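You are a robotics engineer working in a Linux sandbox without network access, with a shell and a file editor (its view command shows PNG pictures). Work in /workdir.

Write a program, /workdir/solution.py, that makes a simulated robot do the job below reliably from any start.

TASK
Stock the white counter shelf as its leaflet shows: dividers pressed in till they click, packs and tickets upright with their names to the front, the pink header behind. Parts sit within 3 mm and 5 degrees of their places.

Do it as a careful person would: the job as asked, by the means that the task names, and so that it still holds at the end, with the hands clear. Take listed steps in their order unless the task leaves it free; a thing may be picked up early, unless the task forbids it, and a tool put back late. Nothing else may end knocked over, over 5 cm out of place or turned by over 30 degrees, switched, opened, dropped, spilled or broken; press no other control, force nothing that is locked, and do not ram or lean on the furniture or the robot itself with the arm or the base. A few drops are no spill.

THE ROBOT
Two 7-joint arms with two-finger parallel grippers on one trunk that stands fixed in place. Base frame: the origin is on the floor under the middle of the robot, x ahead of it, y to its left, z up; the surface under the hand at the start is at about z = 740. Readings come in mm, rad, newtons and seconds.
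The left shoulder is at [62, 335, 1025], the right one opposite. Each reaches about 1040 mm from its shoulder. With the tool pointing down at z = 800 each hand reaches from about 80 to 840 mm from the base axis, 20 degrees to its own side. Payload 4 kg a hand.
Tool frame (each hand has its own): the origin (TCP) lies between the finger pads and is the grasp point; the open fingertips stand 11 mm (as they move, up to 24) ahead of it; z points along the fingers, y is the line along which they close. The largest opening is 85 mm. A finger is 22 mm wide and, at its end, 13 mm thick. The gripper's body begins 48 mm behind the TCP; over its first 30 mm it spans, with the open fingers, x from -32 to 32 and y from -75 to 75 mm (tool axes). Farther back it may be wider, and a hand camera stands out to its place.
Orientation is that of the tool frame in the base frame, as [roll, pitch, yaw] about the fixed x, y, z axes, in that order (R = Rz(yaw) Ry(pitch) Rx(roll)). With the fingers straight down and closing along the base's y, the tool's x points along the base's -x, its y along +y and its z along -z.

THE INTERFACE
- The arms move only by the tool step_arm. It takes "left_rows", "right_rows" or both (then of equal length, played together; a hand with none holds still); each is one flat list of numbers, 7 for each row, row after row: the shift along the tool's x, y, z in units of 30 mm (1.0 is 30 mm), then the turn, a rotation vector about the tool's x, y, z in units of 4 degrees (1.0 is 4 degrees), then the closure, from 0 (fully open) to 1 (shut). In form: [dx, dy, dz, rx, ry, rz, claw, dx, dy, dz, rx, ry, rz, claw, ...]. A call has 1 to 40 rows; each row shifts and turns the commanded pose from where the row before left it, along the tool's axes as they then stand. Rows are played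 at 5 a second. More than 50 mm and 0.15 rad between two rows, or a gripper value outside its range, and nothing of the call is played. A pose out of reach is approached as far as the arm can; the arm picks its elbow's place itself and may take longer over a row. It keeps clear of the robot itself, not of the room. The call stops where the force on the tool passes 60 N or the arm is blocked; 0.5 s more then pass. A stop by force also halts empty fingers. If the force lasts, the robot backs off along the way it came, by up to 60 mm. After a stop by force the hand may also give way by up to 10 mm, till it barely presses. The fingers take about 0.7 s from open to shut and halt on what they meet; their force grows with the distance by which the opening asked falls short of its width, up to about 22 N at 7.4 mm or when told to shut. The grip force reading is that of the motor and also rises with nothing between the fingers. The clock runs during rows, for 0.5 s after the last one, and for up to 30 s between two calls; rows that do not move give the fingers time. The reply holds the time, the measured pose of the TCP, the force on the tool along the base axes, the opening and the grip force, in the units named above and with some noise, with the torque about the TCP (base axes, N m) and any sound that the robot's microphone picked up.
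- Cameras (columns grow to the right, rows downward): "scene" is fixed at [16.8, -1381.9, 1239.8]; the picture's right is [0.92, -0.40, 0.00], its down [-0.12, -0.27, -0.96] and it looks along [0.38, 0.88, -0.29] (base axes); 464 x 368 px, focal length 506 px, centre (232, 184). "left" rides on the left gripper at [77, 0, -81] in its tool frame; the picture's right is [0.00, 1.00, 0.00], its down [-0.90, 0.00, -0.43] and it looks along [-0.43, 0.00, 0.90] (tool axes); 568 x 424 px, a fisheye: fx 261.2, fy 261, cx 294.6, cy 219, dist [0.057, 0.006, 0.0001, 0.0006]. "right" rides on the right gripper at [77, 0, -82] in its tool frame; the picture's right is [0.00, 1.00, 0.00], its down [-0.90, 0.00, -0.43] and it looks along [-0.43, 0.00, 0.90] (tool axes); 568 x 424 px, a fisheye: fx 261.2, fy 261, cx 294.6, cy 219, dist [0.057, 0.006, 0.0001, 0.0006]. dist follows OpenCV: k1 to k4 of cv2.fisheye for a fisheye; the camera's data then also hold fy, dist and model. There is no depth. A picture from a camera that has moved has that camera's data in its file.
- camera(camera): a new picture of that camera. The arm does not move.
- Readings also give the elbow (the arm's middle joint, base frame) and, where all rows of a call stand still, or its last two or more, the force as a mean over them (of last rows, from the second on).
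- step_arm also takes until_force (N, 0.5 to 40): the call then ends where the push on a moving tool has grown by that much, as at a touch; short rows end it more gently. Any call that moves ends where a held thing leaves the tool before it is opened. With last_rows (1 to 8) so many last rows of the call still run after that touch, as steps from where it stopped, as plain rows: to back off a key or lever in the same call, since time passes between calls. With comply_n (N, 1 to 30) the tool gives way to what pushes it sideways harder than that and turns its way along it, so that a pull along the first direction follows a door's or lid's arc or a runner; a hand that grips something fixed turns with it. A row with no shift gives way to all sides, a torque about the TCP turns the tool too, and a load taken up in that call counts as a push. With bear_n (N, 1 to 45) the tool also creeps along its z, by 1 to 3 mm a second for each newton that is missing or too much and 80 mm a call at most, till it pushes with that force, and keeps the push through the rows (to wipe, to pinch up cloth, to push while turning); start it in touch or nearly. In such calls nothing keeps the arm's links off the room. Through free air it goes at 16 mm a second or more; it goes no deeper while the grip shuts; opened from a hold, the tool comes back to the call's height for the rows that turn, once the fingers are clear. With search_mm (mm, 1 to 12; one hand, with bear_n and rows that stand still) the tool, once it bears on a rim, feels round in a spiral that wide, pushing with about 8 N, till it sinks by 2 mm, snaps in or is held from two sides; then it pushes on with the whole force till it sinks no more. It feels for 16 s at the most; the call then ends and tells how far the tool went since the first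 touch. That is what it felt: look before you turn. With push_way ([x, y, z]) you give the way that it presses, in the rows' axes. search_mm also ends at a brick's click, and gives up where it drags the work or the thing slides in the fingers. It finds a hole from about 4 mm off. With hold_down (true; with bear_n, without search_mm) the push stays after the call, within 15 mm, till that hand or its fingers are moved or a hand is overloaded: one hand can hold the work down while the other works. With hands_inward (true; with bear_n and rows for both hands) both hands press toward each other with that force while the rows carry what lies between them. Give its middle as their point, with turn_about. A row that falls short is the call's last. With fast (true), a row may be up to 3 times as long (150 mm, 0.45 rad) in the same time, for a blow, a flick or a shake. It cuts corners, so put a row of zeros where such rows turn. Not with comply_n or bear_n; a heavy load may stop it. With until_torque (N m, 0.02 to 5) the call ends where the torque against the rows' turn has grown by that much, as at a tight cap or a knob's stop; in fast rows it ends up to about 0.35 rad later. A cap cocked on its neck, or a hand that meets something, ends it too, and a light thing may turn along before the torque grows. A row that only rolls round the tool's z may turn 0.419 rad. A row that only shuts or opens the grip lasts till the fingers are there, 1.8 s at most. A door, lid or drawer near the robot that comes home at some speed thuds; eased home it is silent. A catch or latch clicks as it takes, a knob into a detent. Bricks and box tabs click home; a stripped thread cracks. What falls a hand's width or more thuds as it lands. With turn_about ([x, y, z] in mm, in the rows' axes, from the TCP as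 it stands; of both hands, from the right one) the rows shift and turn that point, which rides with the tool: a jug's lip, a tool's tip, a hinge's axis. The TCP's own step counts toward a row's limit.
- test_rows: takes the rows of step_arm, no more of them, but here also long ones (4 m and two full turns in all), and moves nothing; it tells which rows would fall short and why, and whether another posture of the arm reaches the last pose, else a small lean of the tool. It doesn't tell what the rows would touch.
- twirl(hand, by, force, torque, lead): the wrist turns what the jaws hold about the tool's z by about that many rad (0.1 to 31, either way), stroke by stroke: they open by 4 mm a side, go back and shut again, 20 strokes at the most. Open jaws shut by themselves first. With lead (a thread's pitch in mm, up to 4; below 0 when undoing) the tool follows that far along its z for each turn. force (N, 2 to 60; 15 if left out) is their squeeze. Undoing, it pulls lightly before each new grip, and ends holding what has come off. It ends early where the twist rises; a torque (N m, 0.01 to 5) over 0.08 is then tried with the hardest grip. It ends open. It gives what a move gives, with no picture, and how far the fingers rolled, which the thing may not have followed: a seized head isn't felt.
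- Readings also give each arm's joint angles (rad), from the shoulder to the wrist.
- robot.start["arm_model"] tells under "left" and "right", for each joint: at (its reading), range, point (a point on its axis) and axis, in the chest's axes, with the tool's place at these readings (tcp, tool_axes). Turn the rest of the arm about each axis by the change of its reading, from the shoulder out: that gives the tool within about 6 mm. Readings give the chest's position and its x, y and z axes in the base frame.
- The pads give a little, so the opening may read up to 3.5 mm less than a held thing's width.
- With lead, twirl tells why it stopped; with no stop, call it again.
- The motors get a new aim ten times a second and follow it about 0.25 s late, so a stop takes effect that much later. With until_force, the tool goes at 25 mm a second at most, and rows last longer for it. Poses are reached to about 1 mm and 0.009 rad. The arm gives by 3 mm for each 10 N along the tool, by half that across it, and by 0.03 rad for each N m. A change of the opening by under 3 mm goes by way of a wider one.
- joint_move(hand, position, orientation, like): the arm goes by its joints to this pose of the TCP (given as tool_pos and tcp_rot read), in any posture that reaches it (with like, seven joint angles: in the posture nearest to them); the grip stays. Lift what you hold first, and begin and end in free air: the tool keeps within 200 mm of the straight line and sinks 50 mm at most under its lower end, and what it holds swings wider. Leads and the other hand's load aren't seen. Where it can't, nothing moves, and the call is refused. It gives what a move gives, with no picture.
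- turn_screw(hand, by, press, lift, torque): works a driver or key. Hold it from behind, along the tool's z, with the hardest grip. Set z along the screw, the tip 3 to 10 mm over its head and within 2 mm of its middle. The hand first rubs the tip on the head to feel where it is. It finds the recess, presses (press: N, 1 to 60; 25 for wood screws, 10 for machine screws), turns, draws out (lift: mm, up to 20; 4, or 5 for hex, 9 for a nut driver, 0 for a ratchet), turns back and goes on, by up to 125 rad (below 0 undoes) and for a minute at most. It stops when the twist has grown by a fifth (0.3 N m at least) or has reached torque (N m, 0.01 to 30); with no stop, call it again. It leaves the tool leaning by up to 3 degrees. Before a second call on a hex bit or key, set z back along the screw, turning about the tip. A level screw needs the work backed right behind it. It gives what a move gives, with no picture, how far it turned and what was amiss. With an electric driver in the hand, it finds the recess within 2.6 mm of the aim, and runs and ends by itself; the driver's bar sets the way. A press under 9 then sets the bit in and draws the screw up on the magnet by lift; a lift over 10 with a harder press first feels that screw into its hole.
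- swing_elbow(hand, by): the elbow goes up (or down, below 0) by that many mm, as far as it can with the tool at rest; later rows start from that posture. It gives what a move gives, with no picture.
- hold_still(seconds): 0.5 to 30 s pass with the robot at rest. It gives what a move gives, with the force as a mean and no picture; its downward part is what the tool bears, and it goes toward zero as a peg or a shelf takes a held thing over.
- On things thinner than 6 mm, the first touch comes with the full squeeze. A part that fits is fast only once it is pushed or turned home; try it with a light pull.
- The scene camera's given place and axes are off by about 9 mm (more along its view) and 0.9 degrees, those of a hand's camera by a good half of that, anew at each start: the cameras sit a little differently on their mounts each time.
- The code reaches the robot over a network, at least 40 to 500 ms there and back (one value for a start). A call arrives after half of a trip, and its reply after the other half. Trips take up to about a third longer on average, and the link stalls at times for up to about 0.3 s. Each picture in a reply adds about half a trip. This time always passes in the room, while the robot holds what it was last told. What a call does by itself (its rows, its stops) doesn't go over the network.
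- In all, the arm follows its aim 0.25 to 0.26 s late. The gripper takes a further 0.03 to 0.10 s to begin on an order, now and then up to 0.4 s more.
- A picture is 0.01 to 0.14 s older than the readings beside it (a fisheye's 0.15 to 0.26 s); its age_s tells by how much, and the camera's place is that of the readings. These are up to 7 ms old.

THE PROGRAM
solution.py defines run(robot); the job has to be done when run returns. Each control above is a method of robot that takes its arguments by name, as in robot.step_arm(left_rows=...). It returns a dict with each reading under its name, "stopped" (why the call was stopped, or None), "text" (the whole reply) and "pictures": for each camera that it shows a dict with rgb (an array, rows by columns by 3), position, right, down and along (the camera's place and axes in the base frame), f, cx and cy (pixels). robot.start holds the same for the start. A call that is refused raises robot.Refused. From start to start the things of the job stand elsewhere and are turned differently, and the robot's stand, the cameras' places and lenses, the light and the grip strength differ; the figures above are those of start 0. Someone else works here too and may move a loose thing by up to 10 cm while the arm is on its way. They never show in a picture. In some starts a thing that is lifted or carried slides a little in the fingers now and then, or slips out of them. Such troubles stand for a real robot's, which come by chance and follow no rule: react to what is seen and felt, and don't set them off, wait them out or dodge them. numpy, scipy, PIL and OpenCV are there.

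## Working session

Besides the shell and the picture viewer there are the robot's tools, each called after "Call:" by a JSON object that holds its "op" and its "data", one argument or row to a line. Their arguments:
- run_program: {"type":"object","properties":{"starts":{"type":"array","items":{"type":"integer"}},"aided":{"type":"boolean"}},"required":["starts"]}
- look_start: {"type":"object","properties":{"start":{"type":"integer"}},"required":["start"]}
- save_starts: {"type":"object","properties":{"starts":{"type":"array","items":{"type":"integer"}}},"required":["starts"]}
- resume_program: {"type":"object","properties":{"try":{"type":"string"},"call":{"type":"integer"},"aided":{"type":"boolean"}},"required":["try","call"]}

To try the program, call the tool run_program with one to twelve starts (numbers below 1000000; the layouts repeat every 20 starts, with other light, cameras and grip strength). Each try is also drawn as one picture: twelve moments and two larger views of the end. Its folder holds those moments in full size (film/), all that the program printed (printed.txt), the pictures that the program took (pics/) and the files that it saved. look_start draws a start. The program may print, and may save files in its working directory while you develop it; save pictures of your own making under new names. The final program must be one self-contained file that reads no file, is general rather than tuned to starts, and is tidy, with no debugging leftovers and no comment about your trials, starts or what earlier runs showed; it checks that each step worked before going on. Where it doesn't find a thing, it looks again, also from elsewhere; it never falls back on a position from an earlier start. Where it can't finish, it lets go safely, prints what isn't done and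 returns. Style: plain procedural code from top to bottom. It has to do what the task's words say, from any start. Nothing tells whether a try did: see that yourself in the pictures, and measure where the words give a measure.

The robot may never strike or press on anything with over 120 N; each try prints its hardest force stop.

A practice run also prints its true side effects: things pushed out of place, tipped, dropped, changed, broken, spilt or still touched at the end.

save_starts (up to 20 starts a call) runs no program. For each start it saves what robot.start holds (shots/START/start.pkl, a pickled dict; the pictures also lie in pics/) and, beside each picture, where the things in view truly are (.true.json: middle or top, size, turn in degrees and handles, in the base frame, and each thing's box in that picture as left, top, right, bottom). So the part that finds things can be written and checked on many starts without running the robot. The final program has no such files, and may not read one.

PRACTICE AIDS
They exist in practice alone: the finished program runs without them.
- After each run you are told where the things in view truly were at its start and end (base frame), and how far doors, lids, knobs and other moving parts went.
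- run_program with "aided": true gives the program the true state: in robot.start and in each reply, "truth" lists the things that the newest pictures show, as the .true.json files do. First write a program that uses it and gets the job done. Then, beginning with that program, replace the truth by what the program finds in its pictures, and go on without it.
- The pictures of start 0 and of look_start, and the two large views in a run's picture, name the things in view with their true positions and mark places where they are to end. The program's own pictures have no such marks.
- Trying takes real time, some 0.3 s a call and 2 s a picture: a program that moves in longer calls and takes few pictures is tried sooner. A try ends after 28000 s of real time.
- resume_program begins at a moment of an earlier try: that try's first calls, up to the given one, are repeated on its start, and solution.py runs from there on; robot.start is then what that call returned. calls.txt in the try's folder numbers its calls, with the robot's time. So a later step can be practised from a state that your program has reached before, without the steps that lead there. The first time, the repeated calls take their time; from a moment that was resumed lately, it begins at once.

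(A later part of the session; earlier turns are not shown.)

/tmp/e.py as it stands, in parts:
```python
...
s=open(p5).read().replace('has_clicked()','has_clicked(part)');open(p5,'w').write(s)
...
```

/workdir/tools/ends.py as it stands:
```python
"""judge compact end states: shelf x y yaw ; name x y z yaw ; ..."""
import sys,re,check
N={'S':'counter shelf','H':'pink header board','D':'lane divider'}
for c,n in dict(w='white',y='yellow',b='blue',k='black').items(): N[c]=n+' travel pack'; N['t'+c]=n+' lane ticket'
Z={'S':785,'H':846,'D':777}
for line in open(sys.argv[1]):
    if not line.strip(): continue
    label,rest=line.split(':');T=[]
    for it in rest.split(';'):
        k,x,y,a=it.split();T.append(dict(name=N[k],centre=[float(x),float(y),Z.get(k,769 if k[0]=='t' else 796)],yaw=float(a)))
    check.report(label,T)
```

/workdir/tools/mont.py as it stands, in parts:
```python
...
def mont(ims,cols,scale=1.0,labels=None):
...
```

```bash
cd /workdir/tools; cat check.py; cat > /tmp/e033.txt <<'E'
120: S 504 -152 -93; w 485 -8 -93; w 542 -10 -93; tw 440 -4 -93; y 479 -103 -93; y 537 -106 -93; ty 435 -101 -93; b 531 -202 -93; b 474 -198 -93; tb 429 -197 -93; k 467 -295 -93; k 526 -298 -93; tk 424 -292 -93; H 574 -157 -93; D 501 -248 -93; D 506 -152 -93
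121: S 503 -94 -90; w 476 49 -90; w 534 51 -90; tw 430 50 -90; y 476 -47 -90; y 534 -47 -90; ty 431 -47 -90; b 476 -142 -90; b 534 -142 -90; tb 431 -143 -90; k 477 -238 -90; k 535 -238 -90; tk 431 -238 -90; H 573 -93 -90; D 505 -94 -90; D 505 -190 -90
122: S 497 -57 -82; w 451 80 -82; w 507 89 -82; tw 404 75 -82; y 464 -14 -82; y 520 -5 -82; ty 419 -20 -82; b 534 -99 -81; b 478 -109 -81; tb 433 -115 -82; k 491 -202 -82; k 548 -196 -82; tk 446 -211 -82; H 566 -48 -82; D 499 -57 -82; D 513 -152 -82
123: S 574 -143 -89; w 545 0 -89; w 604 1 -89; tw 499 0 -90; y 547 -95 -89; y 604 -94 -89; ty 501 -96 -88; b 605 -191 -89; b 548 -191 -89; tb 502 -192 -89; k 550 -287 -89; k 608 -286 -89; tk 504 -288 -88; H 644 -142 -89; D 576 -143 -89; D 578 -239 -89
124: S 568 -91 -90; w 543 54 -90; w 601 53 -90; tw 497 54 -90; y 541 -42 -90; y 599 -42 -91; ty 497 -42 -90; b 599 -138 -90; b 542 -138 -91; tb 496 -138 -91; k 540 -234 -90; k 598 -234 -90; tk 495 -234 -91; H 638 -92 -90; D 570 -187 -90; D 570 -91 -90
125: S 589 -113 -87; w 556 31 -88; w 614 31 -87; tw 511 27 -87; y 618 -62 -88; y 559 -66 -87; ty 515 -68 -88; b 622 -160 -87; b 564 -162 -88; tb 519 -164 -87; k 568 -257 -87; k 626 -254 -87; tk 523 -260 -88; H 659 -110 -87; D 591 -113 -87; D 595 -209 -87
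126: S 610 -97 -88; w 578 47 -88; w 636 49 -88; tw 533 44 -89; y 582 -50 -88; y 640 -49 -88; ty 537 -51 -88; b 642 -144 -88; b 584 -145 -88; tb 540 -147 -88; k 588 -241 -88; k 645 -240 -88; tk 543 -243 -88; H 680 -94 -88; D 612 -97 -88; D 616 -193 -88
127: S 481 -108 -90; w 452 35 -90; w 510 36 -89; tw 407 36 -90; y 453 -60 -90; y 512 -59 -90; ty 408 -60 -90; b 512 -154 -89; b 453 -156 -89; tb 409 -157 -90; k 454 -254 -90; k 513 -251 -90; tk 409 -253 -89; H 551 -107 -89; D 483 -108 -90; D 484 -204 -90
128: S 560 -108 -93; w 539 37 -93; w 597 33 -93; tw 494 39 -93; y 535 -59 -93; y 594 -61 -93; ty 490 -57 -93; b 587 -158 -93; b 530 -156 -93; tb 485 -153 -92; k 526 -250 -93; k 583 -252 -93; tk 481 -249 -93; H 630 -112 -93; D 566 -12 -93; D 557 -204 -93
129: S 491 -150 -94; w 474 -4 -94; w 531 -7 -94; tw 428 -1 -94; y 467 -101 -94; y 525 -104 -93; ty 422 -98 -93; b 518 -199 -93; b 461 -196 -94; tb 416 -193 -94; k 455 -292 -94; k 511 -295 -94; tk 410 -289 -94; H 561 -154 -94; D 487 -246 -94; D 493 -150 -94
E
OMP_NUM_THREADS=1 python ends.py /tmp/e033.txt
```

```text
"""end accuracy from the truth of aided runs (small.pkl), or from the text of a run_program reply"""
import re,ast,sys
import numpy as np
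LANES={'white':-144,'yellow':-48,'blue':48,'black':144}
def places(n):
    u=LANES.get(n.split()[0])
    if 'shelf' in n: return [(0,-2,45)]
    if 'divider' in n: return [(96,0,37),(0,0,37),(-96,0,37)]
    if 'pack' in n: return [(u,29,56),(u,-29,56)]
    if 'ticket' in n: return [(u,-75,29)]
    return [(0,68,106)]
def judge(things):
    sh=[t for t in things if 'shelf' in t['name']][0]
    x=np.array([*sh['centre'][:2],np.radians(sh['yaw'])])
    def local(x,t):
        c,s=np.cos(x[2]),np.sin(x[2]);d=np.subtract(t['centre'][:2],x[:2])
        p=np.array([c*d[0]+s*d[1],-s*d[0]+c*d[1],t['centre'][2]-740]);return min((p-q for q in places(t['name'])),key=np.linalg.norm)
    from scipy.optimize import least_squares
    W=lambda n:2.0 if 'shelf' in n else 1.7 if 'divider' in n else 1.0 if 'ticket' in n else 0.8 if 'header' in n else 0.3
    x=least_squares(lambda x:np.r_[np.concatenate([W(t['name'])*local(x,t)[:2] for t in things]),(np.degrees(x[2])-sh['yaw'])*1.5],x,loss='soft_l1').x
    out=[]
    for t in things:
        a=t['yaw']-np.degrees(x[2]);a=(a+90)%180-90 if 'divider' in t['name'] or 'header' in t['name'] else (a+180)%360-180
        out.append((t['name'],local(x,t),a,t.get('tilt',0),t))
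    return x,out
def report(label,things):
    x,out=judge(things);w=max(out,key=lambda o:np.linalg.norm(o[1]));a=max(out,key=lambda o:max(abs(o[2]),o[3]))
    bad=[(o[0],o[1].round(1).tolist(),round(o[2],1),o[3]) for o in out if np.linalg.norm(o[1])>2.4 or max(abs(o[2]),o[3])>3.5]
    print(label,len(out),'things; worst %.1f mm (%s), %.1f deg (%s)'%(np.linalg.norm(w[1]),w[0],max(abs(a[2]),a[3]),a[0]),bad or '')
    return x,out
def final_truth(L):
    d=[]
    for m,kw,r in reversed(L[-16:]):
        for t in r.get('truth',[]):
            if not any(u['name']==t['name'] and np.linalg.norm(np.subtract(u['centre'],t['centre']))<20 for u in d): d.append(t)
    return d
if __name__=='__main__':
    from small import *
    rows=[]
    for run in runs(sys.argv[1]):
        x,out=report(run,final_truth(small(run)))
        if 'stocked' not in open(f'/workdir/runs/{run}/printed.txt').read(): continue
        ms=[(m[1],ast.literal_eval(m[2])) for l in open(f'/workdir/runs/{run}/notes.txt') for m in [re.match(r'\[\d+\] measure (\w+) pack (\[.*?\]).*',l)] if m][:-8]
        for c in LANES:
            two=sorted([o for o in out if o[0]==c+' travel pack'],key=lambda o:-o[4]['centre'][0])
            mine=[m[1] for m in ms if m[0]==c]
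            rows.append((*two[0][1][:2],*two[1][1][:2],*(np.array(mine[-1][:2])-two[1][1][:2])))
    r=np.array(rows);print('rear u v, front u v, measured-true (front) u v');print(r.mean(0).round(2),r.std(0).round(2))
120 16 things; worst 2.4 mm (black travel pack), 0.1 deg (counter shelf) [('black travel pack', [0.7, -2.3, 0.0], np.float64(0.1), 0)]
121 16 things; worst 1.2 mm (yellow lane ticket), 0.2 deg (counter shelf) 
122 16 things; worst 1.9 mm (white travel pack), 0.7 deg (blue travel pack) 
123 16 things; worst 1.3 mm (white travel pack), 1.1 deg (yellow lane ticket) 
124 16 things; worst 1.4 mm (yellow travel pack), 0.6 deg (yellow travel pack) 
125 16 things; worst 1.8 mm (yellow travel pack), 0.6 deg (counter shelf) 
126 16 things; worst 1.4 mm (black travel pack), 1.0 deg (white lane ticket) 
127 16 things; worst 2.2 mm (black travel pack), 0.6 deg (pink header board) 
128 16 things; worst 1.8 mm (black travel pack), 0.7 deg (blue lane ticket) 
129 16 things; worst 2.0 mm (black travel pack), 0.7 deg (yellow travel pack) 
```

View /workdir/runs/033_start120/film.png

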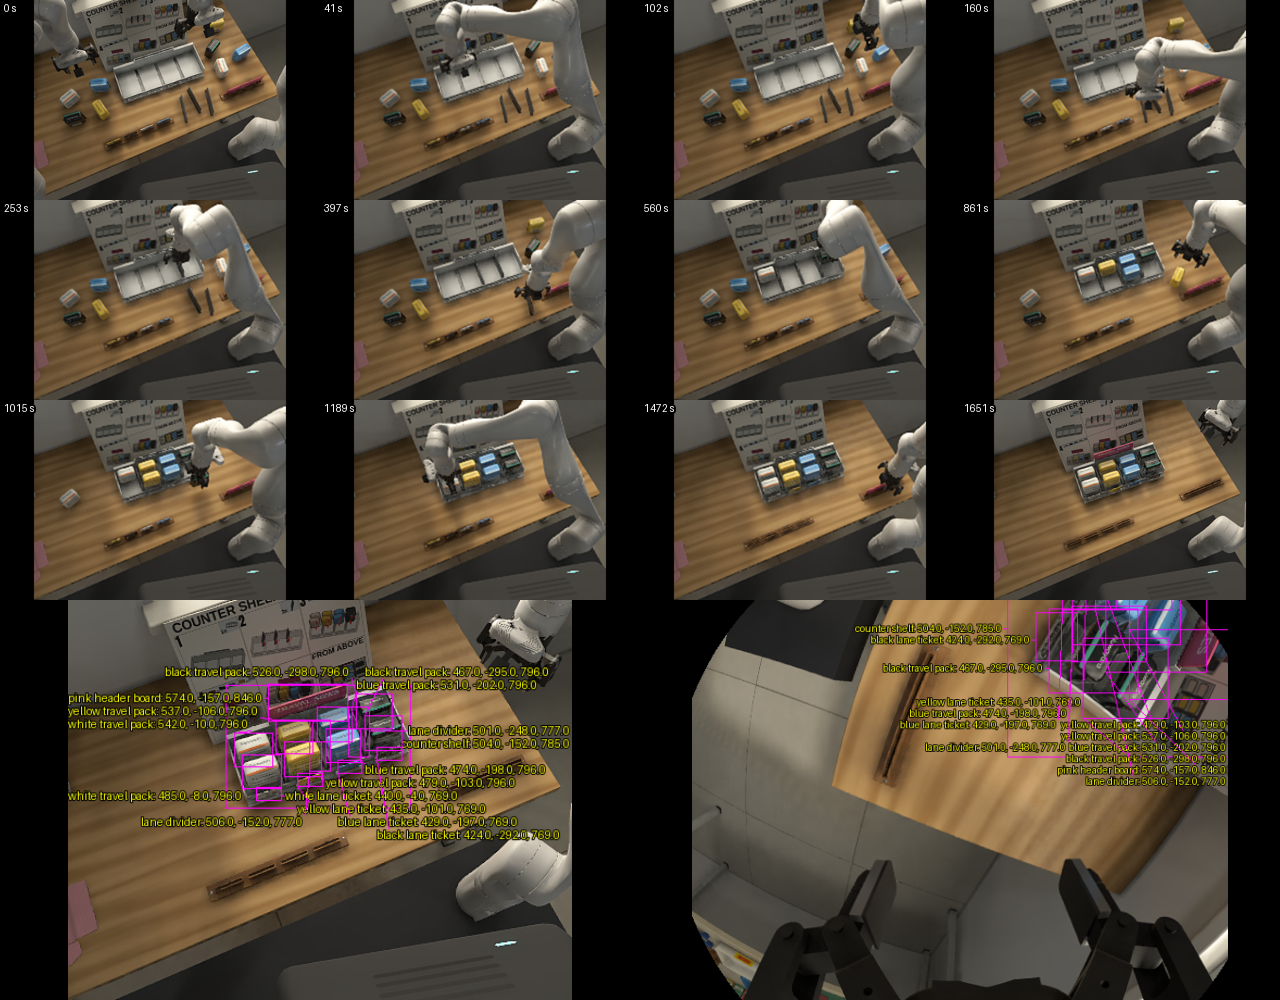

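```bash
cd /workdir/runs; head -c 700 033_start120/calls.txt; echo; ls 033_start120/pics | tail -16; for r in 033_start12*; do echo $r snaps $(grep -c -i snap $r/calls.txt) pops $(grep -c -i pop $r/calls.txt) thud $(grep -c -i thud $r/calls.txt); done; cat ../tools/mont.py
```

```text
1 1.7 s joint_move
2 2.8 s step_arm
3 6.2 s joint_move
4 7.4 s step_arm
5 7.5 s camera
6 7.8 s camera
7 12.8 s step_arm
8 16.8 s step_arm
9 16.9 s camera
10 21.6 s step_arm
11 21.7 s camera
12 26.7 s step_arm
13 26.8 s camera
14 33.9 s step_arm
15 37.7 s step_arm
16 37.8 s camera
17 41.4 s step_arm
18 41.5 s camera
19 46.4 s step_arm
20 46.5 s camera
21 51.5 s step_arm
22 51.6 s camera
23 56.5 s step_arm
24 56.6 s camera
25 64.7 s step_arm
26 68.3 s step_arm
27 68.3 s camera
28 72.5 s step_arm
29 72.6 s camera
30 75.9 s step_arm
31 76.0 s camera
32 84.8 s step_arm
33 85.8 s step_arm
34 85.9 s camera
35 94.0 s step_arm
36 102.1 s step_arm
37 102.2 s camera
38 109.6 s step_arm
39 109.7 s camer
654_right.json
654_right.png
657_right.json
657_right.png
659_right.json
659_right.png
661_right.json
661_right.png
663_right.json
663_right.png
665_right.json
665_right.png
667_right.json
667_right.png
669_right.json
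669_right.png
033_start120 snaps 0 pops 0 thud 0
033_start121 snaps 0 pops 0 thud 0
033_start122 snaps 0 pops 0 thud 0
033_start123 snaps 0 pops 0 thud 0
033_start124 snaps 0 pops 0 thud 0
033_start125 snaps 0 pops 0 thud 0
033_start126 snaps 0 pops 0 thud 0
033_start127 snaps 0 pops 0 thud 0
033_start128 snaps 0 pops 0 thud 0
033_start129 snaps 0 pops 0 thud 0
import cv2,numpy as np,sys
def mont(ims,cols,scale=1.0,labels=None):
    ims=[cv2.imread(i) if isinstance(i,str) else i for i in ims]
    ims=[cv2.resize(i,None,fx=scale,fy=scale,interpolation=cv2.INTER_CUBIC if scale>1 else cv2.INTER_AREA) for i in ims]
    ims=[i if i.ndim==3 else cv2.cvtColor(i,cv2.COLOR_GRAY2BGR) for i in ims]
    h=max(i.shape[0] for i in ims);w=max(i.shape[1] for i in ims)
    rows=(len(ims)+cols-1)//cols
    out=np.zeros((rows*h,cols*w,3),np.uint8)
    for k,i in enumerate(ims):
        r,c=divmod(k,cols); out[r*h:r*h+i.shape[0],c*w:c*w+i.shape[1]]=i
        if labels: cv2.putText(out,str(labels[k]),(c*w+4,r*h+16),0,0.55,(0,255,0),1,cv2.LINE_AA)
    return out
if __name__=='__main__':
    cv2.imwrite(sys.argv[1],mont(sys.argv[4:],int(sys.argv[2]),float(sys.argv[3]),[s.split('/')[-1] for s in sys.argv[4:]]))
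```

```bash
cd /workdir/tools; cat > t90.py <<'E'
import sys,glob,cv2
from mont import mont
rs=sorted(glob.glob(f'/workdir/runs/{sys.argv[1]}_start*'))
for k in range(0,len(rs),5):
    ims=[];lab=[]
    for r in rs[k:k+5]:
        p=sorted(glob.glob(r+'/pics/*_right.png'),key=lambda s:int(s.split('/')[-1].split('_')[0]))
        for i in (-6,-2,-4):
            im=cv2.imread(p[i]);ims.append(im[0:330,30:540]);lab.append(r.split('_')[-1]+' '+p[i].split('/')[-1])
    cv2.imwrite(f'/workdir/view/end_{sys.argv[1]}_{k//5}.png',mont(ims,3,1.0,lab))
E
python t90.py 033
```

```text
(no output)
```

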